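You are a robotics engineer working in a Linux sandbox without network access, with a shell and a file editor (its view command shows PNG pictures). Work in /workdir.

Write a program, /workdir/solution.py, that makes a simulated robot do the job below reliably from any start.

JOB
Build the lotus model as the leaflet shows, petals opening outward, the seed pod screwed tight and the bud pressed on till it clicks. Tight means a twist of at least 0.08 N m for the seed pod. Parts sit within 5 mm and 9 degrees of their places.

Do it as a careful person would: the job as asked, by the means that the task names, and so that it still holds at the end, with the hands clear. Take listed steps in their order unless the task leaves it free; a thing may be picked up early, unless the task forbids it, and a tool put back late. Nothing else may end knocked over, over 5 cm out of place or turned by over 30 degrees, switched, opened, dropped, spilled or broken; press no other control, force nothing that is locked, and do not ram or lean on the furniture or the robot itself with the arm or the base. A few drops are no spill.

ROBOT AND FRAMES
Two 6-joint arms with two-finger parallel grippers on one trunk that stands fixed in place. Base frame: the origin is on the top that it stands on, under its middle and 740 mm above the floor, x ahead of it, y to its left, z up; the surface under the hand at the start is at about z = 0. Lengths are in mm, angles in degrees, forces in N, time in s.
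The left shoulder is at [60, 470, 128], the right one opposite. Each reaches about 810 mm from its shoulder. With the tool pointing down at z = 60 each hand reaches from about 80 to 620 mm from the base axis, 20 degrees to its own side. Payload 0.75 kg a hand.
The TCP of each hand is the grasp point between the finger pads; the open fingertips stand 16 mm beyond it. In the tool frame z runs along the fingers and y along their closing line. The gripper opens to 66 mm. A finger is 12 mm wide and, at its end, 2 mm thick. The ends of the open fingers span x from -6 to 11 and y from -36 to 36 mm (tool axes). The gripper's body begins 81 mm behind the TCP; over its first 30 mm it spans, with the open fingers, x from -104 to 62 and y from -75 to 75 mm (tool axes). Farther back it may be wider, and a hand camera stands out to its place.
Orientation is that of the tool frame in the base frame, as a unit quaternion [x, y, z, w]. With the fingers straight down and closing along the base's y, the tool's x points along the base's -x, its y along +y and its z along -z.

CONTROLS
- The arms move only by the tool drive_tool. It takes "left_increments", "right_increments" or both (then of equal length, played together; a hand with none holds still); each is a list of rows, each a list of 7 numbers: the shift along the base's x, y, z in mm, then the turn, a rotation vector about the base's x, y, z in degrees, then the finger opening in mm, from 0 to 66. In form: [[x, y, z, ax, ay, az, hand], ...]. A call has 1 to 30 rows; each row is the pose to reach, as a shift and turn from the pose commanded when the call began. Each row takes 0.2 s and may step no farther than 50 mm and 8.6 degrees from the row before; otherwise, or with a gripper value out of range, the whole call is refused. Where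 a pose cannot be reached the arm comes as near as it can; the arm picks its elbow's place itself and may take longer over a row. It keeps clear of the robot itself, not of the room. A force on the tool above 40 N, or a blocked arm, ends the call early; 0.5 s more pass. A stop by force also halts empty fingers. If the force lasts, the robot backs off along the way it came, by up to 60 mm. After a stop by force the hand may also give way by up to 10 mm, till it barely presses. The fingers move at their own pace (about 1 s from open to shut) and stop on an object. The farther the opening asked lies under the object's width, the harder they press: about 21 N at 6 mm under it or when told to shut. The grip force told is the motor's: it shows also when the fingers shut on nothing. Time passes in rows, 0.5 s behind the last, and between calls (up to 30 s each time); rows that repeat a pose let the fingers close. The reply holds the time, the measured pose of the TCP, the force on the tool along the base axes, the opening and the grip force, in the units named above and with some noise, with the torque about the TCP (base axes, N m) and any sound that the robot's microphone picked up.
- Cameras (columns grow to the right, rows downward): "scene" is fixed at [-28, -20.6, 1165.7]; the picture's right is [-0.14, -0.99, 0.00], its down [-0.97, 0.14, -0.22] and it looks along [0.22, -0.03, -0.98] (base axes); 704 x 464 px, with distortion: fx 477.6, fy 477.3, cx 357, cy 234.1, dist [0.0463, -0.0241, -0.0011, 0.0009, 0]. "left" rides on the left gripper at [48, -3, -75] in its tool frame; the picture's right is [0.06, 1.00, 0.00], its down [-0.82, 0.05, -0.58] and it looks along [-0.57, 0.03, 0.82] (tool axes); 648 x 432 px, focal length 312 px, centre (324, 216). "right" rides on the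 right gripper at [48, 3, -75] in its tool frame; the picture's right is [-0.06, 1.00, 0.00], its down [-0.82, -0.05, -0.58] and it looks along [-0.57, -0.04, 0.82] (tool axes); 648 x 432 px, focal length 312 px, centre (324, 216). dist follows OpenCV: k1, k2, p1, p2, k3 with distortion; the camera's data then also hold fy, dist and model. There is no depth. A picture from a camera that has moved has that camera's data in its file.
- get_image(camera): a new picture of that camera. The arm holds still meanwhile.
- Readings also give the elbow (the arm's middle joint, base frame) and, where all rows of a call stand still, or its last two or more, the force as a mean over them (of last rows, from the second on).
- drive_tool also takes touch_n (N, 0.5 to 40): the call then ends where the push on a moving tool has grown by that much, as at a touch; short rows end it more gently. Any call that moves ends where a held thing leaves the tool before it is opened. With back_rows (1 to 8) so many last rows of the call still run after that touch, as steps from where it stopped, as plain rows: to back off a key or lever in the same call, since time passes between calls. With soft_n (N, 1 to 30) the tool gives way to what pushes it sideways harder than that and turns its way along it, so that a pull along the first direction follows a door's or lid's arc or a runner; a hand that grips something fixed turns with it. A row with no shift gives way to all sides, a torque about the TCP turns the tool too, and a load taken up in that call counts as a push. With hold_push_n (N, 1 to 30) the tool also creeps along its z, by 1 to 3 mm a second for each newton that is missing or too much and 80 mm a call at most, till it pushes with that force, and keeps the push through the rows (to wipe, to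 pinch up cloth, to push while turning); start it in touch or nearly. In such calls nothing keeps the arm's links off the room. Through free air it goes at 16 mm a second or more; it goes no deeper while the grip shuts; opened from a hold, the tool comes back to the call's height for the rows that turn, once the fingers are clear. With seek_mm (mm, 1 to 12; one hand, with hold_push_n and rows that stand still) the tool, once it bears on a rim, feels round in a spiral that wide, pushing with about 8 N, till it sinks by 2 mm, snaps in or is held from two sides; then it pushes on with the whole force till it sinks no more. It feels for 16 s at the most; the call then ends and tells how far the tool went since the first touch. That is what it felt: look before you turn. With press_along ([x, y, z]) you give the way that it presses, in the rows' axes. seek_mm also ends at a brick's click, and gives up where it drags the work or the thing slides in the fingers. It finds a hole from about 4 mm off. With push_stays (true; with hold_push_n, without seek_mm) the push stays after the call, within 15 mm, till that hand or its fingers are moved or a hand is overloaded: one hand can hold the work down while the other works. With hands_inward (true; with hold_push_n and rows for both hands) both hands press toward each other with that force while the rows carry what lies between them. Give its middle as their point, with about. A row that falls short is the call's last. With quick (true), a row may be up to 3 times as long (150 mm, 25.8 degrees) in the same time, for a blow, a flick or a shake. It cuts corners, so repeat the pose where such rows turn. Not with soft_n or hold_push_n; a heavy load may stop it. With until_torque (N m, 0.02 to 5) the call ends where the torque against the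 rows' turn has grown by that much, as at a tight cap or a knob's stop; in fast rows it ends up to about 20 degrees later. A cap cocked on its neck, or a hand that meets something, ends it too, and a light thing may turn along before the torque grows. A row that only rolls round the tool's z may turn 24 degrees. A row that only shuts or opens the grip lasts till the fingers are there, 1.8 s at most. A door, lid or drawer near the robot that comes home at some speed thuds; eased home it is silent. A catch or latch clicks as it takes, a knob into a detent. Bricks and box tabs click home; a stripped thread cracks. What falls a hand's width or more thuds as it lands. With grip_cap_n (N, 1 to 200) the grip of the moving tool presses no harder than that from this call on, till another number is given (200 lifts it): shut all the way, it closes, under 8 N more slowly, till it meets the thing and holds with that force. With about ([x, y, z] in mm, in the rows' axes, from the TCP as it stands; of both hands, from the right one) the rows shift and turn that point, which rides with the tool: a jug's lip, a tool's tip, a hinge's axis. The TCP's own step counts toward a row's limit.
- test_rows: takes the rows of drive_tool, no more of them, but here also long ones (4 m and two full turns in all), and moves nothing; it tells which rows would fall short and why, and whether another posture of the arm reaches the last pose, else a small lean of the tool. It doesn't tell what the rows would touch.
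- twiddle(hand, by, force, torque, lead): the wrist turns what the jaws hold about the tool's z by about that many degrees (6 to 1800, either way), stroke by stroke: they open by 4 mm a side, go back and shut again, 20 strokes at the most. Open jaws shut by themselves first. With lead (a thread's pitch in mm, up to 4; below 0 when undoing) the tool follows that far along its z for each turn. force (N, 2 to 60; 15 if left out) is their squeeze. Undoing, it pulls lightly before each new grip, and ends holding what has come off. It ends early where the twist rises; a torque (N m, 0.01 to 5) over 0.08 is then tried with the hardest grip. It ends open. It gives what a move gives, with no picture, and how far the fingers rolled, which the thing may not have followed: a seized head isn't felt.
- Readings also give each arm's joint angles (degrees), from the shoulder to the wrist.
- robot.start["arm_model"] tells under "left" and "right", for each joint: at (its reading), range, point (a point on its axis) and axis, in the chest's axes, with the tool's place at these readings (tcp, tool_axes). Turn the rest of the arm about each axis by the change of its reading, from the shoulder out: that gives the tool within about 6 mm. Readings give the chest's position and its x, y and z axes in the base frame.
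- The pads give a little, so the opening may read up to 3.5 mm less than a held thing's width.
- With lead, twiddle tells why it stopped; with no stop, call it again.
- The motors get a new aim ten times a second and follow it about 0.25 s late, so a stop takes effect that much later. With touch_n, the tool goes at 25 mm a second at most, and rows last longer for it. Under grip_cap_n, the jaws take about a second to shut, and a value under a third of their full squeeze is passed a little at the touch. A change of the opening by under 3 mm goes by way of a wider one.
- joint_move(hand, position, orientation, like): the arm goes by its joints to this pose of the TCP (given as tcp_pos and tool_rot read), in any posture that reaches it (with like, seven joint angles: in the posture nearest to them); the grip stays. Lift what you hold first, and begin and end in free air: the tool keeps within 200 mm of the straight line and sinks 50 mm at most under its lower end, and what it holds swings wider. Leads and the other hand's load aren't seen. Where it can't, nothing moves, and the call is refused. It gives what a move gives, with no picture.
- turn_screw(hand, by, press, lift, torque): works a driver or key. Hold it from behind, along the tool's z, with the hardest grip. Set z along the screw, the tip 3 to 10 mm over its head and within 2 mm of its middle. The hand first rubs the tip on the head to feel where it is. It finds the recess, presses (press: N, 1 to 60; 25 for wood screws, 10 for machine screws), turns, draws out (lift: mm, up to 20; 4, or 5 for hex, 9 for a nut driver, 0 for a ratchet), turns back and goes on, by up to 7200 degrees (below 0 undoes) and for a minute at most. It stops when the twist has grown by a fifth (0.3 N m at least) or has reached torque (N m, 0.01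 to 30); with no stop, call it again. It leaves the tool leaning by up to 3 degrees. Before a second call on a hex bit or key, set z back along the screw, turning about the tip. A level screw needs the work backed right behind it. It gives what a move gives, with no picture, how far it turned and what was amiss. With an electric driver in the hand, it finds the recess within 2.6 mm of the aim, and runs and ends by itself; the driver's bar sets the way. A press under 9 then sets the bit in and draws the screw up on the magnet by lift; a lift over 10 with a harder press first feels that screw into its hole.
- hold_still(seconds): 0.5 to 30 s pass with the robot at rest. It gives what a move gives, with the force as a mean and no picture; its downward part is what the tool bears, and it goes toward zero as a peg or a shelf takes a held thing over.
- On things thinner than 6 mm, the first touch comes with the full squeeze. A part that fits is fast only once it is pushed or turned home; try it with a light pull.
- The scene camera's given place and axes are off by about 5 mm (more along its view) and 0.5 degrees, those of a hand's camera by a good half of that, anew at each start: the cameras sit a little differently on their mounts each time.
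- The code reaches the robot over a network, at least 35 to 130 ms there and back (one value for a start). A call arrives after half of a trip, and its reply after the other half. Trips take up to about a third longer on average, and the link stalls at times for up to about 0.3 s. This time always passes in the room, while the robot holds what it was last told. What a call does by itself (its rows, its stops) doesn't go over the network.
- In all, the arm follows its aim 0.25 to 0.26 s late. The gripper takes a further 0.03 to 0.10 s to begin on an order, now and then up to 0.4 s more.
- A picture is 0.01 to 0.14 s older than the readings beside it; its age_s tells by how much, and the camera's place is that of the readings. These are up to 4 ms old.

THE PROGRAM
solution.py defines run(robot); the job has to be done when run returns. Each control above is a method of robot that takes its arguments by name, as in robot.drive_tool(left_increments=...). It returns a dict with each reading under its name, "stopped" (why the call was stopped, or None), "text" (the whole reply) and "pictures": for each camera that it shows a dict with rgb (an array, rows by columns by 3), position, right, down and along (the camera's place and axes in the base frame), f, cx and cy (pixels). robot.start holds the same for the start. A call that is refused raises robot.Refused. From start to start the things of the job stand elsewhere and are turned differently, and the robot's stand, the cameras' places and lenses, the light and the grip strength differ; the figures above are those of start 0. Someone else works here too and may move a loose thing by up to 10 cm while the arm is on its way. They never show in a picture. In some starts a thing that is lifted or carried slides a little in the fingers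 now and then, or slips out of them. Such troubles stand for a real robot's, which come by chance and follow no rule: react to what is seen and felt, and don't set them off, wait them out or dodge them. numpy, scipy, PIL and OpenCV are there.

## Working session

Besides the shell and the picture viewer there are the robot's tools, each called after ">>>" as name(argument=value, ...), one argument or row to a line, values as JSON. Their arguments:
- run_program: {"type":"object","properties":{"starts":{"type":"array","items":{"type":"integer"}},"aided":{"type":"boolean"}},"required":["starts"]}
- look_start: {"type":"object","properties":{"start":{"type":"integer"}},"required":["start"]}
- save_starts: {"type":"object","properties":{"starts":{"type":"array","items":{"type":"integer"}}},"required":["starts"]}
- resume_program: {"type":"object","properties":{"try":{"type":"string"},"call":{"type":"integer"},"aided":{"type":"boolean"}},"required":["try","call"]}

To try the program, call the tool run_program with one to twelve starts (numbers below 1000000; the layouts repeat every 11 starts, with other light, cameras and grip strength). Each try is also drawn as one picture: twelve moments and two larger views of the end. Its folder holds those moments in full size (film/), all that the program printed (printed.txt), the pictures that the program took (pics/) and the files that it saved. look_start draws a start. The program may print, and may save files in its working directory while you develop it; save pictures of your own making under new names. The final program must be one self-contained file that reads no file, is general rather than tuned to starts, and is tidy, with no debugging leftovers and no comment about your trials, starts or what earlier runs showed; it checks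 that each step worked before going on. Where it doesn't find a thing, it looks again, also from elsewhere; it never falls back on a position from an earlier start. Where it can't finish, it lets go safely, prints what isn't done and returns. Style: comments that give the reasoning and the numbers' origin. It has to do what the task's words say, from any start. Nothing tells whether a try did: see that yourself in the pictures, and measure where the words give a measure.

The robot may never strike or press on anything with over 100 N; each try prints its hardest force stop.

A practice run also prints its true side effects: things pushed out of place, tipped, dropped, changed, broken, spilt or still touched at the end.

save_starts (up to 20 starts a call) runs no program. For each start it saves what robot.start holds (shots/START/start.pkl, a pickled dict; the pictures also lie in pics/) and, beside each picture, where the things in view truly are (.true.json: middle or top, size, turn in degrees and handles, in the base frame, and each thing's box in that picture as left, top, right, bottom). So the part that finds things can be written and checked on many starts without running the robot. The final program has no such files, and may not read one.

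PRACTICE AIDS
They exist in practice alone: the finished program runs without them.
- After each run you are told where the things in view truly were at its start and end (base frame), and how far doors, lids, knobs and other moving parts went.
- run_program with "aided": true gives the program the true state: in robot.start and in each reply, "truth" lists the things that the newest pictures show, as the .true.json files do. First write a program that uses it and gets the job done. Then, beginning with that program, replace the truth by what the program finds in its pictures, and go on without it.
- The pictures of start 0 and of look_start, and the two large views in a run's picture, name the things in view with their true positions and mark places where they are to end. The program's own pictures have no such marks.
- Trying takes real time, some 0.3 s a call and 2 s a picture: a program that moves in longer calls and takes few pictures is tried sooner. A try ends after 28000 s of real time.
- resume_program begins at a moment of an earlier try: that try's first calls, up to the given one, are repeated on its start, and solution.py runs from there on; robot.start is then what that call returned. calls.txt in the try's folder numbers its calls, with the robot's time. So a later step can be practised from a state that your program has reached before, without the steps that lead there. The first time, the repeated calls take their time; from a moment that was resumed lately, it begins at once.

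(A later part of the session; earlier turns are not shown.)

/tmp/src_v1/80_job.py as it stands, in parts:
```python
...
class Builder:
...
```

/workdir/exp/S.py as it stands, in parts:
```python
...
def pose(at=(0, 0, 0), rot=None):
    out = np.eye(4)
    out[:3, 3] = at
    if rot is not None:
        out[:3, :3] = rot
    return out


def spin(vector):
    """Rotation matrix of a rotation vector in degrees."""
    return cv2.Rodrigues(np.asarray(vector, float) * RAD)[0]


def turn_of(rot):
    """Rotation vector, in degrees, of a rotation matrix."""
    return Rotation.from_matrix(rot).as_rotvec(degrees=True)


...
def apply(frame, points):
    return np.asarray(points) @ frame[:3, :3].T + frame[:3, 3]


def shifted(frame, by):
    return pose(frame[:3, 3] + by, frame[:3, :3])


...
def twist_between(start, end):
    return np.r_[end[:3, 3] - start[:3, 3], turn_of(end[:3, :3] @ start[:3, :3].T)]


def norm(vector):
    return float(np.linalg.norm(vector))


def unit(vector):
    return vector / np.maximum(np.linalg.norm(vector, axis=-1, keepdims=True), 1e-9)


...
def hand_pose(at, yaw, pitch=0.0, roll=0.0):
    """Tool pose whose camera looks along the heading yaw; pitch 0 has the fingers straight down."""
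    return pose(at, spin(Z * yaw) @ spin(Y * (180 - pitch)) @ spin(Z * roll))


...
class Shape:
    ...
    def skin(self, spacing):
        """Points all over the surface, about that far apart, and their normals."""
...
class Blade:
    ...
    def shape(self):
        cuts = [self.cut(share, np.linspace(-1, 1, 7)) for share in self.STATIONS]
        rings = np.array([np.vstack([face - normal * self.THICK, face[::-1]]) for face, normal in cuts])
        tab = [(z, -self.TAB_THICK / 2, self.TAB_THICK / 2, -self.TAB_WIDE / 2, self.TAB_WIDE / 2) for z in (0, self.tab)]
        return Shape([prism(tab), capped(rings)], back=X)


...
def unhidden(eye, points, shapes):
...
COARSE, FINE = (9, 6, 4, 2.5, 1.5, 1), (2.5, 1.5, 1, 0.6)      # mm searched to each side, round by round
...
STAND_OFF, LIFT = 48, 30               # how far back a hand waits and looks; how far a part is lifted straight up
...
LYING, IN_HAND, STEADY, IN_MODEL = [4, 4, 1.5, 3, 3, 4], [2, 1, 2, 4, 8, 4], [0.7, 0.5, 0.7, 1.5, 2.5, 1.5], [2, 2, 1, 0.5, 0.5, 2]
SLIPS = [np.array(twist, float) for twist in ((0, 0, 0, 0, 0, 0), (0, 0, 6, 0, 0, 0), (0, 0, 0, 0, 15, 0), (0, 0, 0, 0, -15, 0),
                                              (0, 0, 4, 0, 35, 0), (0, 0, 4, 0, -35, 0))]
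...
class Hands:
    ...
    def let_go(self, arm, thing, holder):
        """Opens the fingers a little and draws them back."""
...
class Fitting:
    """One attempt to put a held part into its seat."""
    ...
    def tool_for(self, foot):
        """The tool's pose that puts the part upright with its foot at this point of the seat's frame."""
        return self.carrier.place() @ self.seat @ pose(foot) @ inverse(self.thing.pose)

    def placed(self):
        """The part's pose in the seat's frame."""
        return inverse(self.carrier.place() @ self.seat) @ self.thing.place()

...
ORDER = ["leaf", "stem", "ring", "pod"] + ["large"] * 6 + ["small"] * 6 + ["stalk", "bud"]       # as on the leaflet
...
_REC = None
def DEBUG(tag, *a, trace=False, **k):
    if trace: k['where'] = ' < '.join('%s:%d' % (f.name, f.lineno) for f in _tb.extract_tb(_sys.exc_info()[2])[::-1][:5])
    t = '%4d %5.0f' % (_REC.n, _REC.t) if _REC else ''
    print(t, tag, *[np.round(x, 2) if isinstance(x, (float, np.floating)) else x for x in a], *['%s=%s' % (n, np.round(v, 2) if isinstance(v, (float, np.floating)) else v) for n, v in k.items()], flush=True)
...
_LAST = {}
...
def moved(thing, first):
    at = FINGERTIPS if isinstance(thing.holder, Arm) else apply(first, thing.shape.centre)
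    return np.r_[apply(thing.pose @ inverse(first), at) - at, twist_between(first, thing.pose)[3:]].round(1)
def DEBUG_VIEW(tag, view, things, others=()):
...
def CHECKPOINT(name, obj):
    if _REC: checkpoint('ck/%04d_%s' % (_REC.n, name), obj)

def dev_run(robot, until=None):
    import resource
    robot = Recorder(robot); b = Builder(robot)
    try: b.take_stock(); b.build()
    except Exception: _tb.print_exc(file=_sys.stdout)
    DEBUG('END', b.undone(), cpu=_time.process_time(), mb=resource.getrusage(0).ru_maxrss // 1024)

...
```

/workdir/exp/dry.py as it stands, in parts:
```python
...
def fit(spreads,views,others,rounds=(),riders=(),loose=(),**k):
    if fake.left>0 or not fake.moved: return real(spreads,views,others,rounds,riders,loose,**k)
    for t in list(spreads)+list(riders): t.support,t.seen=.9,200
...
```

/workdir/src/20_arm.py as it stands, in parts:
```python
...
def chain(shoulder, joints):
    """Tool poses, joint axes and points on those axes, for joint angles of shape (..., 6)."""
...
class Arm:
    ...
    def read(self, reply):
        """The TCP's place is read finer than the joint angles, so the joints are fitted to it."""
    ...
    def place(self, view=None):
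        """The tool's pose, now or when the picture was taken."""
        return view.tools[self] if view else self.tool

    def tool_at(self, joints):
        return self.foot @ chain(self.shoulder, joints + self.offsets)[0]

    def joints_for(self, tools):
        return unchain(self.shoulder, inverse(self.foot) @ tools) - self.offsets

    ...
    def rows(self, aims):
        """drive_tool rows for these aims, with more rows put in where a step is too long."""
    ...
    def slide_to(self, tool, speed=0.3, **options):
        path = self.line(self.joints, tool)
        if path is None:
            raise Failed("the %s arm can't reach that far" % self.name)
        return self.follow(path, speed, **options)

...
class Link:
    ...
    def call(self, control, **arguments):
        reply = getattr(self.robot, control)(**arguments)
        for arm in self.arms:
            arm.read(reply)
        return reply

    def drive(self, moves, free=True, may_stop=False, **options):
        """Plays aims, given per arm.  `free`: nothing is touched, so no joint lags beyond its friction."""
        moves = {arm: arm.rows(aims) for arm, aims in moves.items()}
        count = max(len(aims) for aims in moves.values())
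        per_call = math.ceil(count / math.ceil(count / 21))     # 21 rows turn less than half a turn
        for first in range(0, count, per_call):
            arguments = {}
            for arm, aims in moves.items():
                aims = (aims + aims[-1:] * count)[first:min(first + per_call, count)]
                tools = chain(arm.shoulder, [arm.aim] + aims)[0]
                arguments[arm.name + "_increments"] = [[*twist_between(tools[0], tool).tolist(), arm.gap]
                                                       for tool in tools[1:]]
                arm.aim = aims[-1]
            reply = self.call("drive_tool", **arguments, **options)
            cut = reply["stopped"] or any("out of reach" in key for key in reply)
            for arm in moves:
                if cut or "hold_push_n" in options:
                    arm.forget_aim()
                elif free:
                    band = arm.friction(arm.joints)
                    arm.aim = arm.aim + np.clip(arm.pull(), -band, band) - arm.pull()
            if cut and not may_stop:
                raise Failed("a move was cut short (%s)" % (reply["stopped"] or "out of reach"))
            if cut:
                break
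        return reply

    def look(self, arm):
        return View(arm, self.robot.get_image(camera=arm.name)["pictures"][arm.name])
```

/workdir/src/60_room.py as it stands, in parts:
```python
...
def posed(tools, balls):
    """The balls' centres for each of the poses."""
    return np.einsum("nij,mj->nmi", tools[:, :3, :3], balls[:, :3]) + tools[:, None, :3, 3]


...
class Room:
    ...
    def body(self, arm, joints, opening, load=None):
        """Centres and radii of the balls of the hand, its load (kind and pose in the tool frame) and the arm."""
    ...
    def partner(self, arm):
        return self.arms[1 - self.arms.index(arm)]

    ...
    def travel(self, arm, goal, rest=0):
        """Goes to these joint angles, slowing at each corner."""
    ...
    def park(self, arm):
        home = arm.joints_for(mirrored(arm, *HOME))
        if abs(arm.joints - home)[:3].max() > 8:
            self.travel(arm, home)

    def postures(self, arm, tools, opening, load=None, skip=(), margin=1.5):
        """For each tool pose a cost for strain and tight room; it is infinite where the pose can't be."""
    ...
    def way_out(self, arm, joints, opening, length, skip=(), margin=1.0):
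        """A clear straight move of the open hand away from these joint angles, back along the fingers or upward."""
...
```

```bash
cd /workdir; cat src/60_room.py src/70_grasps.py src/75_plan.py; cat exp/e8.py
```

```text
# ---------------------------------------------------------------- keeping clear

def beads(start, end, radius, count):
    return [(*point, radius) for point in np.linspace(start, end, count)]


@functools.lru_cache(None)
def hand_balls(opening):
    """Balls (x, y, z, radius) in the tool frame that fill the fingers and the hand's body."""
    balls = []
    for z in (15, 12, 8, 3, -3, -11, -21, -34, -50, -66):
        low, high, pad, thick = finger_cut(z)
        radius = max(1.2, 0.55 * thick)
        for side in (-1, 1):
            y = side * (opening / 2 + pad + thick / 2)
            balls += beads((low + 0.8 * radius, y, z), (high - 0.8 * radius, y, z), radius, 4 if z > 10 else 3)
    for x in (-17, 13):                                              # the rail that the fingers run on
        balls += beads((x, -60, -98), (x, 60, -98), 22, 5)
    for z in (-102, -132):                                           # the motor, on the side away from the camera
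        balls += beads((-86, 0, z), (-40, 0, z), 26, 3)
    balls += [(50, 0, -80, 16), (42, 0, -104, 20)]                   # the camera
    balls += beads((0, 0, -135), (0, 0, -200), 38, 3)
    return np.array(balls, float)


def arm_balls(arm, joints):
    """Balls along the upper arm and forearm, for joint angles of shape (n, 6)."""
    _, axes, points = chain(arm.shoulder, joints + arm.offsets)
    shoulder, elbow, wrist = points[:, 1], points[:, 2], points[:, 4]
    ahead = np.cross(axes[:, 1], unit(elbow - shoulder))
    bend = elbow - CRANK * unit(ahead + unit(elbow - shoulder) * CRANK / UPPER)
    upper = np.linspace(shoulder, bend, 7, axis=1)[:, 2:]
    lower = np.linspace(elbow, wrist, 8, axis=1)
    return np.concatenate([upper, lower], 1), np.r_[[42] * 4, 48, 52, 45, 42, 42, 40, 40, 40, 42]


@functools.lru_cache(None)
def part_balls(kind):
    points = SHAPES[kind].skin(6.0)[0]
    return np.c_[points[::max(1, len(points) // 90)], np.full(len(points), 1.5)[::max(1, len(points) // 90)]]


def posed(tools, balls):
    """The balls' centres for each of the poses."""
    return np.einsum("nij,mj->nmi", tools[:, :3, :3], balls[:, :3]) + tools[:, None, :3, 3]


def gaps_to(shape, where, centres, radii, care):
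    """How far each ball stays from a shape, up to `care`."""
    local = apply(inverse(where), centres)
    gaps = np.linalg.norm(np.maximum(abs(local - shape.centre) - shape.half, 0), axis=-1) - radii
    near = gaps < care
    gaps[near] = shape.tree.query(local[near], distance_upper_bound=care + 55)[0] - np.broadcast_to(radii, near.shape)[near]
    return np.minimum(gaps, care)


class Room:
    """Everything that the arms must keep clear of, and ways round it."""
    CARE = 22.0                     # clearances beyond this are all the same
    GRAZE = 2.5                     # the fingertips may graze what a petal lies on: its rim is only 3 to 11 mm up

    def __init__(self, link):
        self.link, self.arms = link, link.arms
        self.things = [Thing("pole", pose())] + [Thing("foot", pose(arm.shoulder * [1, 1, 0] - 4 * X)) for arm in self.arms]
        self.table, self.right_wall, self.back_wall = 0.0, -640.0, 700.0
        self.chance = np.random.default_rng(0)

    def the(self, kind):
        return next((thing for thing in self.things if thing.kind == kind), None)

    def gaps(self, centres, radii, skip=()):
        """The least clearance of each set of balls from the table, the walls and the things that no hand holds."""
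        gaps = np.min([centres[..., 2] - self.table + self.GRAZE, centres[..., 1] - self.right_wall, self.back_wall - centres[..., 0]], axis=0)
        least = np.minimum((gaps - radii).min(1), self.CARE)
        low, high = (centres - radii[:, None]).min(1), (centres + radii[:, None]).max(1)
        for thing in self.things:
            if thing not in skip and isinstance(thing.carriers()[-1], Thing):
                where = shifted(thing.place(), -Z * self.GRAZE * ("tray" in thing.kind))
                middle, half = apply(where, thing.shape.centre), abs(where[:3, :3]) @ thing.shape.half + self.CARE
                near = np.all((low < middle + half) & (high > middle - half), axis=1) & (least > -2)
                if near.any():
                    least[near] = np.minimum(least[near], gaps_to(thing.shape, where, centres[near], radii, self.CARE).min(1))
        return least

    def body(self, arm, joints, opening, load=None):
        """Centres and radii of the balls of the hand, its load (kind and pose in the tool frame) and the arm."""
        balls = hand_balls(round(opening))
        if load:
            held = part_balls(load[0])
            balls = np.vstack([np.c_[apply(load[1], held[:, :3]), held[:, 3]], balls])
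        links, radii = arm_balls(arm, joints)
        return np.concatenate([posed(arm.tool_at(joints), balls), links], 1), np.r_[balls[:, 3], radii]

    def held_by(self, arm):
        return next((thing for thing in self.things if thing.holder is arm), None)

    def load(self, arm):
        thing = self.held_by(arm)
        return (thing.kind, thing.pose) if thing else None

    def clearance(self, arm, joints, opening, load=None, skip=(), other=None):
        """The clearance at each of these joint angles; from the `other` arm too, as it now stands."""
        centres, radii = self.body(arm, np.reshape(joints, (-1, 6)), opening, load)
        least = self.gaps(centres, radii, skip)
        # The hand can fold back against its own upper arm, whose five balls come thirteenth from last.
        apart = np.linalg.norm(centres[:, -40:-13, None] - centres[:, None, -13:-8], axis=3) - radii[-40:-13, None] - radii[-13:-8]
        least = np.minimum(least, apart.min((1, 2)))
        if other:
            theirs, sizes = self.body(other, other.joints[None], other.opening, self.load(other))
            if np.linalg.norm(centres[:, ::4, None] - theirs[0, ::4], axis=3).min() < 220:
                least = np.minimum(least, [(cdist(own, theirs[0]) - radii[:, None] - sizes).min() for own in centres])
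        return least

    def partner(self, arm):
        return self.arms[1 - self.arms.index(arm)]

    def route(self, arm, goal, start=None):
        """Joint angles by way of which the arm gets to the goal with room to spare (a lazy roadmap)."""
        start = arm.joints if start is None else start
        state = (max(arm.opening, arm.gap), self.load(arm), (), self.partner(arm))
        nodes = [start, goal]
        ends = self.clearance(arm, nodes, *state)
        for joints, way in itertools.product(nodes[:2], (Z * 45, Z * 110, Z * 190, Z * 70 - flat(start[0]) * 70, Z * 70 - flat(goal[0]) * 70)):
            nodes.append(arm.joints_for(shifted(arm.tool_at(joints), way)))
        nodes += [np.r_[a[0], lean, bend, b[3], 80, b[5]] for a in nodes[:2] for b in nodes[:2] for lean, bend in ((-15, 90), (-35, 120))]
        for spare in (16, 16, 10, 6):
            nodes[2:] = [node for node in nodes[2:] if within_range(node)]
            points = np.array(nodes)
            points = points[np.r_[True, True, self.clearance(arm, points[2:], *state) > spare]]
            costs = np.linalg.norm((points[:, None] - points) * [1, 1, 1, 0.5, 0.6, 0.4], axis=2) + 8
            checked = set()
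            for _ in range(60):
                lengths, before = dijkstra(costs, indices=1, return_predecessors=True)
                if not np.isfinite(lengths[0]):
                    break
                order = [0]
                while order[-1] != 1:
                    order.append(before[order[-1]])
                for i, j in zip(order, order[1:]):
                    if (i, j) not in checked:
                        along = np.linspace(points[i], points[j], 3 + int(costs[i, j] / 2))
                        tcps = arm.tool_at(np.vstack([along, start, goal]))[:, :3, 3]
                        # At its ends the way may be as tight as they are, and widens from there.
                        allowed = np.minimum(spare, (ends - 0.7 + 0.12 * cdist(tcps[:-2], tcps[-2:])).min(1))
                        if np.any(self.clearance(arm, along, *state) < allowed):
                            costs[i, j] = costs[j, i] = 0
                            break
                        checked.add((i, j))
                else:
                    return list(points[order[1:]])
            share = self.chance.random((25, 1))
            nodes += list(start * share + goal * (1 - share) + [0, -15, 0, 0, 0, 0] + self.chance.normal(size=(25, 6)) * [15, 18, 22, 30, 25, 40])
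        raise Failed("no free way for the %s arm" % arm.name)

    def travel(self, arm, goal, rest=0):
        """Goes to these joint angles, slowing at each corner."""
        corners, rows = [arm.joints] + self.route(arm, goal), []
        for start, end in zip(corners, corners[1:]):
            if abs(end - start).max() > 0.05:
                rows += arm.paced([end], start=start)
        aims = arm.aims_along(rows or [goal])
        self.link.drive({arm: aims + aims[-1:] * rest})

    def park(self, arm):
        home = arm.joints_for(mirrored(arm, *HOME))
        if abs(arm.joints - home)[:3].max() > 8:
            self.travel(arm, home)

    def postures(self, arm, tools, opening, load=None, skip=(), margin=1.5):
        """For each tool pose a cost for strain and tight room; it is infinite where the pose can't be."""
        joints = arm.joints_for(np.asarray(tools))
        costs = strain(joints)
        able = np.isfinite(costs)
        if able.any():
            room = self.clearance(arm, joints[able], opening, load, skip)
            costs[able] += np.where(room > margin, 4 * ramp(room, margin + 6, margin) ** 2, np.inf)
        return costs

    def way_out(self, arm, joints, opening, length, skip=(), margin=1.0):
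        """A clear straight move of the open hand away from these joint angles, back along the fingers or upward."""
        tool = arm.tool_at(joints)
        inward = unit((arm.shoulder - tool[:3, 3]) * [1, 1, 0])
        for way in (-tool[:3, 2], unit(Z - tool[:3, 2]), Z, unit(Z - tool[:3, 2] + 0.5 * inward), unit(inward * 0.5 - tool[:3, 2])):
            path = arm.line(joints, shifted(tool, way * length))
            if path and self.clearance(arm, path, opening, skip=skip).min() > margin:
                return path
        return None

    def viewpoints(self, arm, spot, distance, count):
        """Joint angles from which the hand's camera sees a spot from different sides, in the order of its roll."""
        sight = np.array([48, 0, -75]) + spin(Y * -18) @ Z * distance      # from the camera, past the fingertips
        tools = np.array([hand_pose(spot, yaw, pitch) @ pose(-sight) for yaw in range(0, 360, 20) for pitch in (-5, 10, 25)])
        costs, chosen = self.postures(arm, tools, 66, margin=15), []
        ways = tools[:, :3, :3] @ unit(sight - [48, 0, -75])
        while len(chosen) < count and np.isfinite(costs).any():
            apart = cdist(ways, ways[chosen]).min(1) if chosen else np.linalg.norm(ways[:, :2], axis=1)
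            chosen.append(np.argmin(costs - 8 * apart))
            costs[chosen[-1]] = np.inf
        found = sorted(arm.joints_for(tools[chosen]), key=lambda joints: joints[5])
        return found[::-1] if arm.joints[5] > 0 else found


# ---------------------------------------------------------------- ways to hold a part

class Grasp:
    """The tool's pose in a part's frame, with the part's width there and the opening to come in with.

    `cost` rates the hold itself; `fitting` rates it for putting the part into the model, None if unfit.
    Grasps of one name differ only by the part's symmetry.
    """

    def __init__(self, name, point, along, closing, down, bite, width, spare, cost, fitting=None, middle=3.1):
        rot = np.c_[np.cross(closing, along), closing, along]
        down = down @ rot
        # The fingertips end at z = 16 and span x = -2 to 8.2; their leading corner passes the point by `bite`.
        lead = np.clip(down[0] / 0.2, -1, 1)
        inward = np.array([-0.6 * lead, 0, -0.8])
        self.tool = pose(point, rot) @ pose(inward * bite / (inward @ down) - [middle + 5.1 * lead, 0, 16])
        self.name, self.point, self.cost, self.fitting = name, point, cost, fitting
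        self.width, self.opening = width, min(66, round(width + 2 * spare))


# Where a turned part can be held: the height on it, its width there, the bite, and the least and the
# greatest lean of the tool from straight down the part's axis.  The first place serves for fitting it.
NECKS = {"leaf": [(54.5, 17.3, 5, 0, 45), (22, 7.8, 6, 90, 150)],
         "stem": [(102.5, 15.8, 6, 0, 45), (45, 12.4, 7, 75, 135)],
         "ring": [(19, 35.6, 12, 0, 30), (6, 24.4, 6, 60, 180)],
         "pod": [(26, 31.7, 8, 0, 135), (4, 19.3, 5, 90, 180)],
         "stalk": [(124, 9.8, 8, 0, 105), (70, 9.8, 6, 60, 120)],
         "bud": [(28.5, 33.2, 8, 0, 135), (4.5, 16.9, 5, 90, 180)]}
# Leans in which a part can be fitted, from, best, to.  A lean above zero lowers the camera, so that it sees
# under the part; the pod is turned about the tool's axis and so has to be held right on it.
FITTING_LEANS = {"leaf": (-30, 0, 45), "stem": (-30, 10, 45), "ring": (-15, 5, 30), "pod": (0, 0, 0),
                 "stalk": (0, 35, 90), "bud": (0, 35, 75)}


def round_grasps(kind):
    low, best, high = FITTING_LEANS[kind]
    for k, (height, width, bite, least, most) in enumerate(NECKS[kind]):
        for lean, yaw in itertools.product(range(-165, 181, 15), range(0, 360, 15)):
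            if least <= abs(lean) <= most:
                along = flat(yaw) * math.sin(lean * RAD) - Z * math.cos(lean * RAD)
                down = unit(along - Z) if abs(lean) <= 45 else along
                fitting = ((lean - best) / 30) ** 2 if k == 0 and low <= lean <= high else None
                yield Grasp("round %d %d %d" % (k, lean, yaw % 60 * (kind == "stem")), Z * height, along, flat(yaw + 90), down, bite,
                            width, 6.5, k + 0.3 * abs(math.sin(2 * lean * RAD)), fitting, 0 if (kind, lean) == ("pod", 0) else 3.1)


def blade_grasps(kind):
    """A lying petal is taken across its width or by its tab.  It is fitted held flat near its tip: only so do the
    fingers keep off its neighbours, and only so does the camera see the slot."""
    blade, leans = BLADES[kind], (-45, -30, -15, 0, 15, 30, 45)
    for share, side in itertools.product((0.45, 0.55, 0.65), (1, -1)):
        rim, normal = blade.cut(share, [1])
        middle, tipward = rim[0] * [1, 0, 1] - normal * blade.THICK / 2, np.cross(Y, normal)
        for lean, face, bite in itertools.product(leans, (1, -1), (3.2, 4.8, 8.5)):
            along = -face * normal * math.cos(lean * RAD) - tipward * math.sin(lean * RAD)
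            yield Grasp("across %.2f %d %d %d %.0f" % (share, side, lean, face, bite), middle, along, side * Y, -face * normal, bite,
                        2 * rim[0, 1], 6, (lean / 40) ** 2 + 10 / bite - 1 + 5 * abs(share - 0.55))
    for lean, side, face, bite in itertools.product(range(-60, 61, 15), (1, -1), (1, -1), (2.5, 5)):
        along = face * X * math.cos(lean * RAD) + Z * math.sin(lean * RAD)
        yield Grasp("tab %d %d %d %.0f" % (side, lean, face, bite), Z * 10, along, side * Y, along, bite, blade.TAB_WIDE, 5.5,
                    1.5 + (lean / 60) ** 2 + 5 / bite - 1)
    for lean, yaw in itertools.product((-40, 0, 40), range(0, 360, 90)):
        along = Z * math.cos(lean * RAD) + flat(yaw + 90) * math.sin(lean * RAD)
        yield Grasp("end %d %d" % (yaw, lean), Z * 6, along, flat(yaw), along, 4.5, blade.TAB_WIDE if yaw % 180 else blade.TAB_THICK, 6.5,
                    (lean / 50) ** 2 + 0.3 * bool(yaw % 180))
    face, normal = blade.cut(0.7, [0])
    for lean, side in itertools.product(range(-60, 61, 15), (1, -1)):
        along = Y * math.sin(lean * RAD) - np.cross(Y, normal) * math.cos(lean * RAD)
        yield Grasp("flat %d %d" % (side, lean), face[0] - normal * blade.THICK / 2, along, side * normal, along, 6, 3, 6.5,
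                    0.5, (lean / 35) ** 2)


@functools.lru_cache(None)
def grasps(kind):
    """All the ways to hold a part in which the open hand stays off it."""
    found, clear = list(round_grasps(kind) if kind in NECKS else blade_grasps(kind)), {}
    for grasp in found:
        if grasp.name not in clear:
            balls = hand_balls(grasp.opening)
            clear[grasp.name] = gaps_to(SHAPES[kind], np.eye(4), apply(grasp.tool, balls[:, :3]), balls[:, 3], 5).min() > 0.8
    return [grasp for grasp in found if clear[grasp.name]]


def hands_clear(between, opening, other_opening, margin=4):
    """Whether two open hands, the second at this pose in the first one's frame, stay apart."""
    if between[2, 2] > 0.3:                    # under about 70 degrees apart their bodies meet
        return False
    ours, theirs = hand_balls(opening), hand_balls(other_opening)
    return (cdist(ours[:, :3], apply(between, theirs[:, :3])) - ours[:, 3:] - theirs[:, 3]).min() > margin


# ---------------------------------------------------------------- planning

class Joint:
    """How a part goes into the model: what carries it, its seats there, and the way that its foot takes.

    `mouth` is the foot's height above the seat where it enters; the way's points are in the seat's frame too.
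    """

    def __init__(self, carrier, seats, mouth, way=((0, 0, 24),), bite=2.0):
        self.carrier, self.seats, self.mouth, self.bite = carrier, seats, mouth, bite
        self.way = [np.add(point, Z * mouth) for point in way]


HOLE_DEPTH, SLOT_DEPTH = 20, 12        # as far as the parts go in
JOINTS = {"leaf": Joint("base", [pose((*HOLES["leaf"], BASE_TOP - HOLE_DEPTH))], HOLE_DEPTH),
          "stem": Joint("base", [pose((*HOLES["stem"], BASE_TOP - HOLE_DEPTH)) @ turned(Z, 60 * k) for k in range(6)], HOLE_DEPTH),
          "ring": Joint("stem", [pose(Z * HUB_TOP)], POST_TOP - HUB_TOP, [(0, 0, 28)]),
          "pod": Joint("stem", [pose(Z * POST_TOP)], STUD_TOP - POST_TOP, bite=0.9),
          "large": Joint("stem", [slot @ pose(Z * -SLOT_DEPTH) for slot in SLOTS["large"]], SLOT_DEPTH, [(6, 0, 22)]),
          # The stamens overhang the inner slots, so a small petal comes in aslant.
          "small": Joint("stem", [slot @ pose(Z * -SLOT_DEPTH) for slot in SLOTS["small"]], SLOT_DEPTH, [(10, 0, 26), (5, 0, 10)]),
          "stalk": Joint("base", [pose((*HOLES["stalk"], BASE_TOP - HOLE_DEPTH))], HOLE_DEPTH),
          "bud": Joint("stalk", [pose(Z * STALK_SHOULDER)], STALK_TOP - STALK_SHOULDER)}
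STAND_OFF, LIFT = 48, 30               # how far back a hand waits and looks; how far a part is lifted straight up
HANDOVER = 5                           # the cost of passing a part from hand to hand
MEETING_TURNS = np.array([spin(Z * yaw) @ spin(X * tilt) @ spin(Y * roll)
                          for yaw in (0, -30, 30) for tilt in (0, -25, 25) for roll in range(0, 360, 30)])
MEETING_PLACES = np.array(list(itertools.product((220, 310, 400), (-200, -100, 0, 100, 200), (150, 240))), float)


class Planner:
    """Finds the chain of grasps that takes one kind of part from where it is into the model."""

    def __init__(self, room, kind):
        self.room, self.kind, self.joint = room, kind, JOINTS[kind]
        self.carrier = room.the(self.joint.carrier)
        taken = [thing.pose[:2, 3] for thing in room.things if thing.kind == kind and thing.holder is self.carrier]
        seats = [seat for seat in self.joint.seats if all(norm(seat[:2, 3] - at) > 7 for at in taken)]
        spins = range(0, 360, 15) if kind in NECKS and kind != "stem" else (0,)
        self.seats = np.array([seat @ turned(Z, yaw) for seat in seats for yaw in spins])
        self.rated = {}

    def fittings(self, arm, held, grasp):
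        """The cost of each free seat for this arm, with the part at the pose `held` in its hand."""
        if grasp.fitting is None:
            return np.full(len(self.seats), np.inf)
        places, back = self.carrier.place() @ self.seats, inverse(held)
        costs = grasp.fitting + self.room.postures(arm, places @ back, grasp.opening - 3, margin=1.0)
        for k in np.flatnonzero(np.isfinite(costs)):
            costs[k] += self.room.postures(arm, [places[k] @ pose(self.joint.way[0]) @ back], grasp.width, (self.kind, held))[0] / 2
        return costs

    def best_seat(self, arm, held, grasp):
        """The easiest seat from which the hand also gets out again, with its cost."""
        costs = self.fittings(arm, held, grasp)
        for k in np.argsort(costs)[:np.isfinite(costs).sum()]:
            joints = arm.joints_for(self.carrier.place() @ self.seats[k] @ inverse(held))
            if self.room.way_out(arm, joints, grasp.opening - 3, STAND_OFF, margin=0.5):
                return costs[k], self.seats[k]
        return np.inf, None

    def finish_cost(self, arm, grasp):
        if (arm, grasp.name) not in self.rated:
            self.rated[arm, grasp.name] = self.best_seat(arm, inverse(grasp.tool), grasp)[0]
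        return self.rated[arm, grasp.name]

    def meeting(self, giver, held, hold, grasp):
        """Where the giver can offer the part for this grasp of the other hand: (cost, the giver's joint angles)."""
        taker, between = self.room.partner(giver), held @ grasp.tool
        # The line from wrist to wrist is laid about along the line from shoulder to shoulder.
        across = unit(Z - between[:3, 2])
        aside = unit(np.cross(across, between[:3, 2] + 0.01 * X + 0.02 * Y))
        tools = np.tile(np.eye(4), (len(MEETING_PLACES), len(MEETING_TURNS), 1, 1))
        tools[..., :3, :3] = MEETING_TURNS @ np.array([giver.side * aside, -giver.side * across, -np.cross(aside, across)])
        tools[..., :3, 3] = MEETING_PLACES[:, None]
        tools = tools.reshape(-1, 4, 4)
        ours, theirs = giver.joints_for(tools), taker.joints_for(tools @ between)
        waiting = taker.joints_for(tools @ between @ pose(Z * -STAND_OFF))
        costs = (strain(ours) + strain(theirs) + strain(waiting) / 2 + strain(giver.joints_for(tools @ pose(Z * -STAND_OFF))) / 2
                 + np.nan_to_num(abs(ours - giver.joints).max(1) + abs(theirs[:, 5])) / 200 + tools[:, 2, 3] / 300
                 + ramp(np.linalg.norm(tools[:, :2, 3] - self.room.the("base").middle[:2], axis=1), 190, 110))    # not over the model
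        best = np.argsort(costs)[:min(60, np.isfinite(costs).sum())]
        for arm, joints, opening, load in ((giver, ours, hold.opening, (self.kind, held)), (taker, theirs, grasp.opening, None),
                                           (taker, waiting, grasp.opening, None)):
            if len(best):
                best = best[self.room.clearance(arm, joints[best], opening, load) > 18]
        return (costs[best[0]] / 2, ours[best[0]]) if len(best) else (np.inf, None)

    def relay(self, giver, held, hold, further=True):
        """The best next handover: (cost to the end, the other hand's grasp, the giver's joint angles).

        If the other hand can't fit the part, it holds it for the giver to take it anew.
        """
        taker, best = self.room.partner(giver), (np.inf, None, None)
        fitting = [(HANDOVER + grasp.cost + self.finish_cost(taker, grasp), grasp, False) for grasp in grasps(self.kind)]
        passing = [(2 * HANDOVER + grasp.cost, grasp, True) for grasp in grasps(self.kind) if further]
        tries = 0
        for cost, grasp, again in sorted(fitting + passing, key=lambda option: option[0]):
            if cost + 2 >= best[0] or tries > (6 if best[1] else 30):
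                break
            if hands_clear(held @ grasp.tool, hold.opening, grasp.opening):
                if again:
                    if grasp.name not in self.rated.setdefault(taker, {}):
                        self.rated[taker][grasp.name] = self.relay(taker, inverse(grasp.tool), grasp, further=False)[0]
                    cost += self.rated[taker][grasp.name] - HANDOVER
                if cost < best[0]:
                    tries += 1
                    extra, joints = self.meeting(giver, held, hold, grasp)
                    best = min(best, (cost + extra, grasp, joints), key=lambda option: option[0])
        return best

    def picks(self, arm, thing, skip, margin):
        """The grasps by which this arm can take the part up, with their costs."""
        found, usable = [], [grasp for grasp in grasps(self.kind) if grasp.name not in thing.spoilt]
        for opening, group in itertools.groupby(sorted(usable, key=lambda grasp: grasp.opening), lambda grasp: grasp.opening):
            group = list(group)
            tools = thing.place() @ np.array([grasp.tool for grasp in group])
            costs = self.room.postures(arm, tools, opening, skip=skip, margin=margin)
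            tools[:, 2, 3] += LIFT
            costs += strain(arm.joints_for(tools)) / 2
            found += [(cost + grasp.cost, grasp) for cost, grasp in zip(costs, group) if np.isfinite(cost)]
        return found

    def first_step(self, things):
        """Which of these parts to take up, and how: (arm, part, grasp, what the fingers may brush)."""
        light = [thing for thing in self.room.things if thing.kind in BLADES and thing.holder is None]
        for brushed, margin in (([], 0.8), (light, -1.0)):
            options = []
            for arm in self.room.arms:
                partner = self.room.partner(arm)
                passed = min(min(self.finish_cost(each, grasp) for grasp in grasps(self.kind)) + count * HANDOVER
                             for each, count in ((partner, 1), (arm, 2)))
                options += [(cost + min(self.finish_cost(arm, grasp), passed), cost, arm, thing, grasp)
                            for thing in things for cost, grasp in self.picks(arm, thing, [thing] + brushed, margin)]
            best, tries = (np.inf, None), 0
            for hope, cost, arm, thing, grasp in sorted(options, key=lambda option: option[0]):
                if hope + 2.5 >= best[0] or tries > (3 if best[1] else 25):
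                    break
                if self.room.way_out(arm, arm.joints_for(thing.place() @ grasp.tool), grasp.opening, STAND_OFF, brushed, margin):
                    onward = self.finish_cost(arm, grasp)
                    if onward > HANDOVER + 3:
                        onward, tries = min(onward, self.relay(arm, inverse(grasp.tool), grasp)[0]), tries + 1
                    best = min(best, (cost + onward, (arm, thing, grasp, brushed)), key=lambda option: option[0])
            if best[1]:
                DEBUG('plan', best[1][0].name, best[1][1].middle.round(), best[1][2].name, cost=best[0], brushed=len(brushed))
                return best[1]
        raise Failed("no way was found to take up the %s" % NAMES[self.kind])
ORDER[:] = ['leaf','stem','ring','pod','large','large','large','small','small','small','stalk','bud']
def run(robot):
    Builder.missing = lambda s: [k for k in ['base','leaf','stem','ring','pod','stalk','bud']+['large','small']*(6-0) ] and _missing(s)
    dev_run(robot)
def _missing(s):
    kinds=['base','leaf','stem','ring','pod','stalk','bud']+['large','small']*6
    for t in s.room.things:
        if t.kind in kinds: kinds.remove(t.kind)
    return kinds
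_run=Fitting.run
def _lenient(s):
    try: _run(s)
    except Failed as e:
        if 'sit right' not in str(e): raise
        DEBUG('NOT SEATED'); s.thing.pass_to(s.carrier)
Fitting.run=_lenient
```

```bash
cd /workdir; rm -f src/80_job.py; python3 - <<'E'
import re
p='src/60_room.py'; s=open(p).read()
s=s.replace('''    def viewpoints(self, arm, spot, distance, count):
        """Joint angles from which the hand's camera sees a spot from different sides, in the order of its roll."""
        sight = np.array([48, 0, -75]) + spin(Y * -18) @ Z * distance      # from the camera, past the fingertips
        tools = np.array([hand_pose(spot, yaw, pitch) @ pose(-sight) for yaw in range(0, 360, 20) for pitch in (-5, 10, 25)])
        costs, chosen = self.postures(arm, tools, 66, margin=15), []
        ways = tools[:, :3, :3] @ unit(sight - [48, 0, -75])
''','''    def lookout(self, arm, points, busy):
        """Joint angles from which this hand watches the other at work, or None.

        The other arm goes through the joint angles `busy`.  The best place shows the most of the points, and
        shows them crosswise to the working hand's own camera.
        """
        other, spot = self.partner(arm), points.mean(0)
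        tools = np.concatenate([looking_at(spot, distance, (10, 25, 40, 55)) for distance in (200, 240, 290)])
        costs, joints, eyes = self.postures(arm, tools, 66, margin=12) / 3, arm.joints_for(tools), posed(tools, CAMERA[None])[:, 0]
        theirs, sizes = self.body(other, np.array(busy), 50)
        own = unit(spot - apply(other.tool_at(busy[0]), CAMERA))
        costs += np.linalg.norm(eyes - spot, axis=1) / 60 + 4 * (unit(spot - eyes) @ own) ** 2
        shapes, best = [(thing.shape, thing.place()) for thing in self.things if thing.holder is not other], (np.inf, None)
        for k in np.argsort(costs):
            if costs[k] >= best[0]:
                break
            centres, radii = self.body(arm, joints[k:k + 1], 66)
            if min((cdist(centres[0], each) - radii[:, None] - sizes).min() for each in theirs) > 22:
                aside = np.linalg.norm(np.cross(unit(points - eyes[k])[:, None], theirs[0] - eyes[k]), axis=2)
                shown = unhidden(eyes[k], points + 2 * unit(eyes[k] - points), shapes) & (aside > sizes).all(1)
                best = min(best, (costs[k] + 6 * (1 - shown.mean()), joints[k]), key=lambda option: option[0])
        return best[1]

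    def viewpoints(self, arm, spot, distance, count):
        """Joint angles from which the hand's camera sees a spot from different sides, in the order of its roll."""
        tools = looking_at(spot, distance, (-5, 10, 25))
        costs, chosen = self.postures(arm, tools, 66, margin=15), []
        ways = tools[:, :3, :3] @ GAZE
''')
s=s.replace('''class Room:
''','''CAMERA, GAZE = np.array([48.0, 0, -75]), spin(Y * -18) @ Z      # in the tool frame; the gaze passes the fingertips


def looking_at(spot, distance, pitches):
    """Tool poses all round a spot in which the camera sees it from that far."""
    return np.array([hand_pose(spot, yaw, pitch) @ pose(-CAMERA - GAZE * distance) for yaw in range(0, 360, 15) for pitch in pitches])


class Room:
''')
open(p,'w').write(s)
p='src/20_arm.py'; s=open(p).read()
old=s[s.index('        moves = {arm: arm.rows(aims) for arm, aims in moves.items()}\n'):s.index('            reply = self.call("drive_tool"')]
new='''        moves = dict(moves)
        while any(len(aims) for aims in moves.values()):
            moves, arguments = {arm: arm.rows(aims) for arm, aims in moves.items()}, {}
            count = max(len(aims) for aims in moves.values())
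            count = math.ceil(count / math.ceil(count / 21))        # 21 rows turn less than half a turn
            for arm, aims in moves.items():
                now, moves[arm] = (aims + (aims[-1:] or [arm.aim]) * count)[:count], aims[count:]
                tools = chain(arm.shoulder, [arm.aim] + now)[0]
                arguments[arm.name + "_increments"] = [[*twist_between(tools[0], tool).tolist(), arm.gap] for tool in tools[1:]]
                arm.aim = now[-1]
'''
s=s.replace(old,new)
open(p,'w').write(s)
E
cat > exp/e10.py <<'E'
ORDER[:] = ['stem','ring','pod','large','large','small','small','stalk','bud']
def _missing(s):
    kinds=['base','leaf','stem','ring','pod','stalk','bud']+['large','small']*6
    for t in s.room.things:
        if t.kind in kinds: kinds.remove(t.kind)
    return kinds
Builder.missing=_missing
def both(s): return [s.link.look(s.arm)]+([s.link.look(s.room.partner(s.arm))] if s.post is not None else [])
def watch2(s,tag,held,carried,views=None):
    views=views or both(s); firsts=s.thing.pose,s.carrier.pose; pre=s.placed()[:3,3]
    fit({s.thing:held,s.carrier:carried},views,s.room.things,COARSE[2:]+(0.6,),s.riders,loose=[v for v in views if v.arm is not s.arm])
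    DEBUG('  '+tag,'%.2f %.2f'%(s.thing.support,s.carrier.support),hand=pre.round(1),seen=s.placed()[:3,3].round(1),tilt=turn_of(s.placed()[:3,:3]).round(0),held=moved(s.thing,firsts[0]),car=moved(s.carrier,firsts[1])[[0,1,2,5]])
    for v,d in zip(views,_LAST['shifts']):
        v2=__import__('copy').copy(v)
        if v.arm is not s.arm: v2.camera=shifted(v.camera,-d); v2.eye=v2.camera[:3,3]
        DEBUG_VIEW(tag+' '+s.thing.kind+' '+v.arm.name[0],v2,[s.thing,s.carrier],s.room.things)
def _run(s):
    arm,room,way,mouth=s.arm,s.room,s.joint.way,s.joint.mouth; other=room.partner(arm)
    room.park(other); room.travel(arm,arm.joints_for(s.tool_for(way[0])),rest=2)
    views=[s.link.look(arm)]
    s.hands.sight(s.thing,views,IN_HAND,SLIPS)
    seat=s.carrier.place()@s.seat
    foot=s.thing.shape.skin(4)[0]; foot=foot[foot[:,2]<18]; foot=foot[::max(1,len(foot)//25)]
    low=arm.joints_for(s.tool_for(Z*0))
    busy=[arm.joints_for(s.tool_for(Z*mouth)),arm.joints,low]+(room.way_out(arm,low,s.thing.grasp.opening-3,STAND_OFF,margin=-np.inf) or [])[-1:]
    s.post=room.lookout(other,apply(seat@pose(Z*(mouth+1)),foot),busy)
    DEBUG('lookout',s.post)
    if s.post is not None:
        other.gap=66; room.travel(other,s.post,rest=2); views.append(s.link.look(other))
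    watch2(s,'first',IN_HAND,IN_MODEL,views)
    CHECKPOINT('hover',s)
    for p in [*way,Z*(mouth+4)]: arm.slide_to(s.tool_for(p),0.2)
    watch2(s,'over',STEADY,IN_MODEL)
    offs=[(0,0),(2,0),(0,2),(-1.5,-1.5),(0,0),(0,0),(0,0)]
    for k,off in enumerate(offs):
        arm.slide_to(s.tool_for([*off,mouth+6]),0.1); arm.slide_to(s.tool_for([*off,mouth+2]),0.1)
        before=s.placed()[:3,3]; t0=_REC.t
        force=3 if k<2 else 6
        r=s.link.drive({arm:[arm.aim]*2},may_stop=True,hold_push_n=force,seek_mm=4,press_along=(-seat[:3,2]).tolist())
        DEBUG('SEEK',s.thing.kind,off,force,start=before.round(1),dt=_REC.t-t0,f=arm.force,op=arm.opening)
        watch2(s,'after',IN_HAND,np.multiply(IN_MODEL,.5))
        if k>=4 and s.placed()[2,3]<mouth-(1 if s.thing.kind in('pod','bud') else 5): break
        if k==len(offs)-1: break
        arm.slide_to(shifted(arm.tool,Z*(mouth+5-s.placed()[2,3])),0.1,free=False)
        watch2(s,'out',IN_HAND,np.multiply(IN_MODEL,.5))
    if s.thing.kind=='bud':
        CHECKPOINT('budon',s)
        for force in (10,15,20,25):
            r=s.link.drive({arm:[arm.aim]*10},may_stop=True,hold_push_n=force,press_along=(-seat[:3,2]).tolist())
            DEBUG('PUSH',force,f=arm.force); watch2(s,'pushed',IN_HAND,np.multiply(IN_MODEL,.5))
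            if 'click' in r['text']: break
    s.hands.let_go(arm,s.thing,s.carrier)
    s.thing.pose=s.seat@pose(Z*(6 if s.thing.kind=='pod' else 0))
    watch2(s,'left',[1,1,2,3,3,3],np.multiply(IN_MODEL,.5))
Fitting.run=_run
def run(robot): dev_run(robot)
E
python3 build.py exp/e10.py; cat exp/dry.py; export OMP_NUM_THREADS=1 OPENBLAS_NUM_THREADS=1
```

```text
import runpy,sys,os
os.makedirs('/tmp/dry',exist_ok=True); os.chdir('/tmp/dry')
g=runpy.run_path('/workdir/solution.py'); G=g['run'].__globals__
real=G['fit']; fake=G['Fake'](sys.argv[1],int(sys.argv[2]))
def fit(spreads,views,others,rounds=(),riders=(),loose=(),**k):
    if fake.left>0 or not fake.moved: return real(spreads,views,others,rounds,riders,loose,**k)
    for t in list(spreads)+list(riders): t.support,t.seen=.9,200
G['fit']=fit; G['DEBUG_VIEW']=lambda *a,**k:0
close=G['Hands'].close_on
def close_on(s,arm,thing,grasp): fake.width[arm.name]=grasp.width-1; close(s,arm,thing,grasp)
G['Hands'].close_on=close_on
G['run'](fake)
```

```bash
cd /workdir; export OMP_NUM_THREADS=1 OPENBLAS_NUM_THREADS=1; time python3 exp/dry.py 009_start11 63 2>&1 | grep -v "SEEK\|after\| out " | cut -c1-150 | tail -30
```

```text
 622   612   sight stalk [0.9] moved=[0. 0. 0. 0. 0. 0.]
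 624   615   at grasp 0.05 [ 0.04  0.03  0.02  0.01 -0.02  0.  ]
 625   616   gripped round 0 30 0 opening=8.8 width=9.8
 627   618   sight stalk [0.9] moved=[0. 0. 0. 0. 0. 0.]
 627   618 next right fit=0.03 relay=inf grasp=None at=None
 629   621   sight stalk [0.9] moved=[0. 0. 0. 0. 0. 0.]
 629   621 lookout [-44.19  21.53 105.59 -71.31  48.16 110.83]
 631   626   first 0.90 0.90 hand=[-0.  0. 44.] seen=[-0.  0. 44.] tilt=[0. 0. 0.] held=[0. 0. 0. 0. 0. 0.] car=[0. 0. 0. 0.]
 635   628   over 0.90 0.90 hand=[ 0.  0. 24.] seen=[ 0.  0. 24.] tilt=[ 0. -0.  0.] held=[0. 0. 0. 0. 0. 0.] car=[0. 0. 0. 0.]
 693   662   left 0.90 0.90 hand=[0. 0. 0.] seen=[0. 0. 0.] tilt=[0. 0. 0.] held=[0. 0. 0. 0. 0. 0.] car=[0. 0. 0. 0.]
 693   662 plan right [ 354. -161.   14.] round 0 75 0 cost=1.93 brushed=0
 697   671   sight bud [0.9] moved=[ 0.  0. -0.  0.  0.  0.]
 699   675   at grasp 0.02 [ 0.02 -0.02 -0.02 -0.    0.   -0.  ]
 700   676   gripped round 0 75 0 opening=32.2 width=33.2
 702   677   sight bud [0.9] moved=[0. 0. 0. 0. 0. 0.]
 702   677 next right fit=1.78 relay=inf grasp=None at=None
 705   684   sight bud [0.9] moved=[0. 0. 0. 0. 0. 0.]
 705   684 lookout [-57.06  25.32  51.97 -16.92  85.13  46.5 ]
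 707   688   first 0.90 0.90 hand=[-0.   0.  32.2] seen=[-0.   0.  32.2] tilt=[-0.  0. -0.] held=[0. 0. 0. 0. 0. 0.] car=[0. 0. 0. 0.]
 711   690   over 0.90 0.90 hand=[ 0. -0. 12.] seen=[ 0. -0. 12.] tilt=[-0. -0. -0.] held=[0. 0. 0. 0. 0. 0.] car=[0. 0. 0. 0.]
 765   722 PUSH 10 f=[6.7 1.1 3.9]
 767   722   pushed 0.90 0.90 hand=[-0.1 -0.3  9. ] seen=[-0.1 -0.3  9. ] tilt=[ 0. -0. -0.] held=[0. 0. 0. 0. 0. 0.] car=[0. 0. 0. 0.]
 768   725 PUSH 15 f=[6.7 1.1 3.9]
 770   725   pushed 0.90 0.90 hand=[-0.1 -0.3  9. ] seen=[-0.1 -0.3  9. ] tilt=[ 0. -0. -0.] held=[0. 0. 0. 0. 0. 0.] car=[0. 0. 0. 0.]
 771   727 PUSH 20 f=[6.7 1.1 3.9]
 773   727   pushed 0.90 0.90 hand=[-0.1 -0.3  9. ] seen=[-0.1 -0.3  9. ] tilt=[ 0. -0. -0.] held=[0. 0. 0. 0. 0. 0.] car=[0. 0. 0. 0.]
 774   730 PUSH 25 f=[6.7 1.1 3.9]
 776   730   pushed 0.90 0.90 hand=[-0.1 -0.3  9. ] seen=[-0.1 -0.3  9. ] tilt=[ 0. -0. -0.] held=[0. 0. 0. 0. 0. 0.] car=[0. 0. 0. 0.]
 781   734   left 0.90 0.90 hand=[0. 0. 0.] seen=[0. 0. 0.] tilt=[0. 0. 0.] held=[0. 0. 0. 0. 0. 0.] car=[0. 0. 0. 0.]
 784   743 END [] cpu=57.14 mb=238
real	0m57.450s
user	0m56.256s
sys	0m1.007s
```

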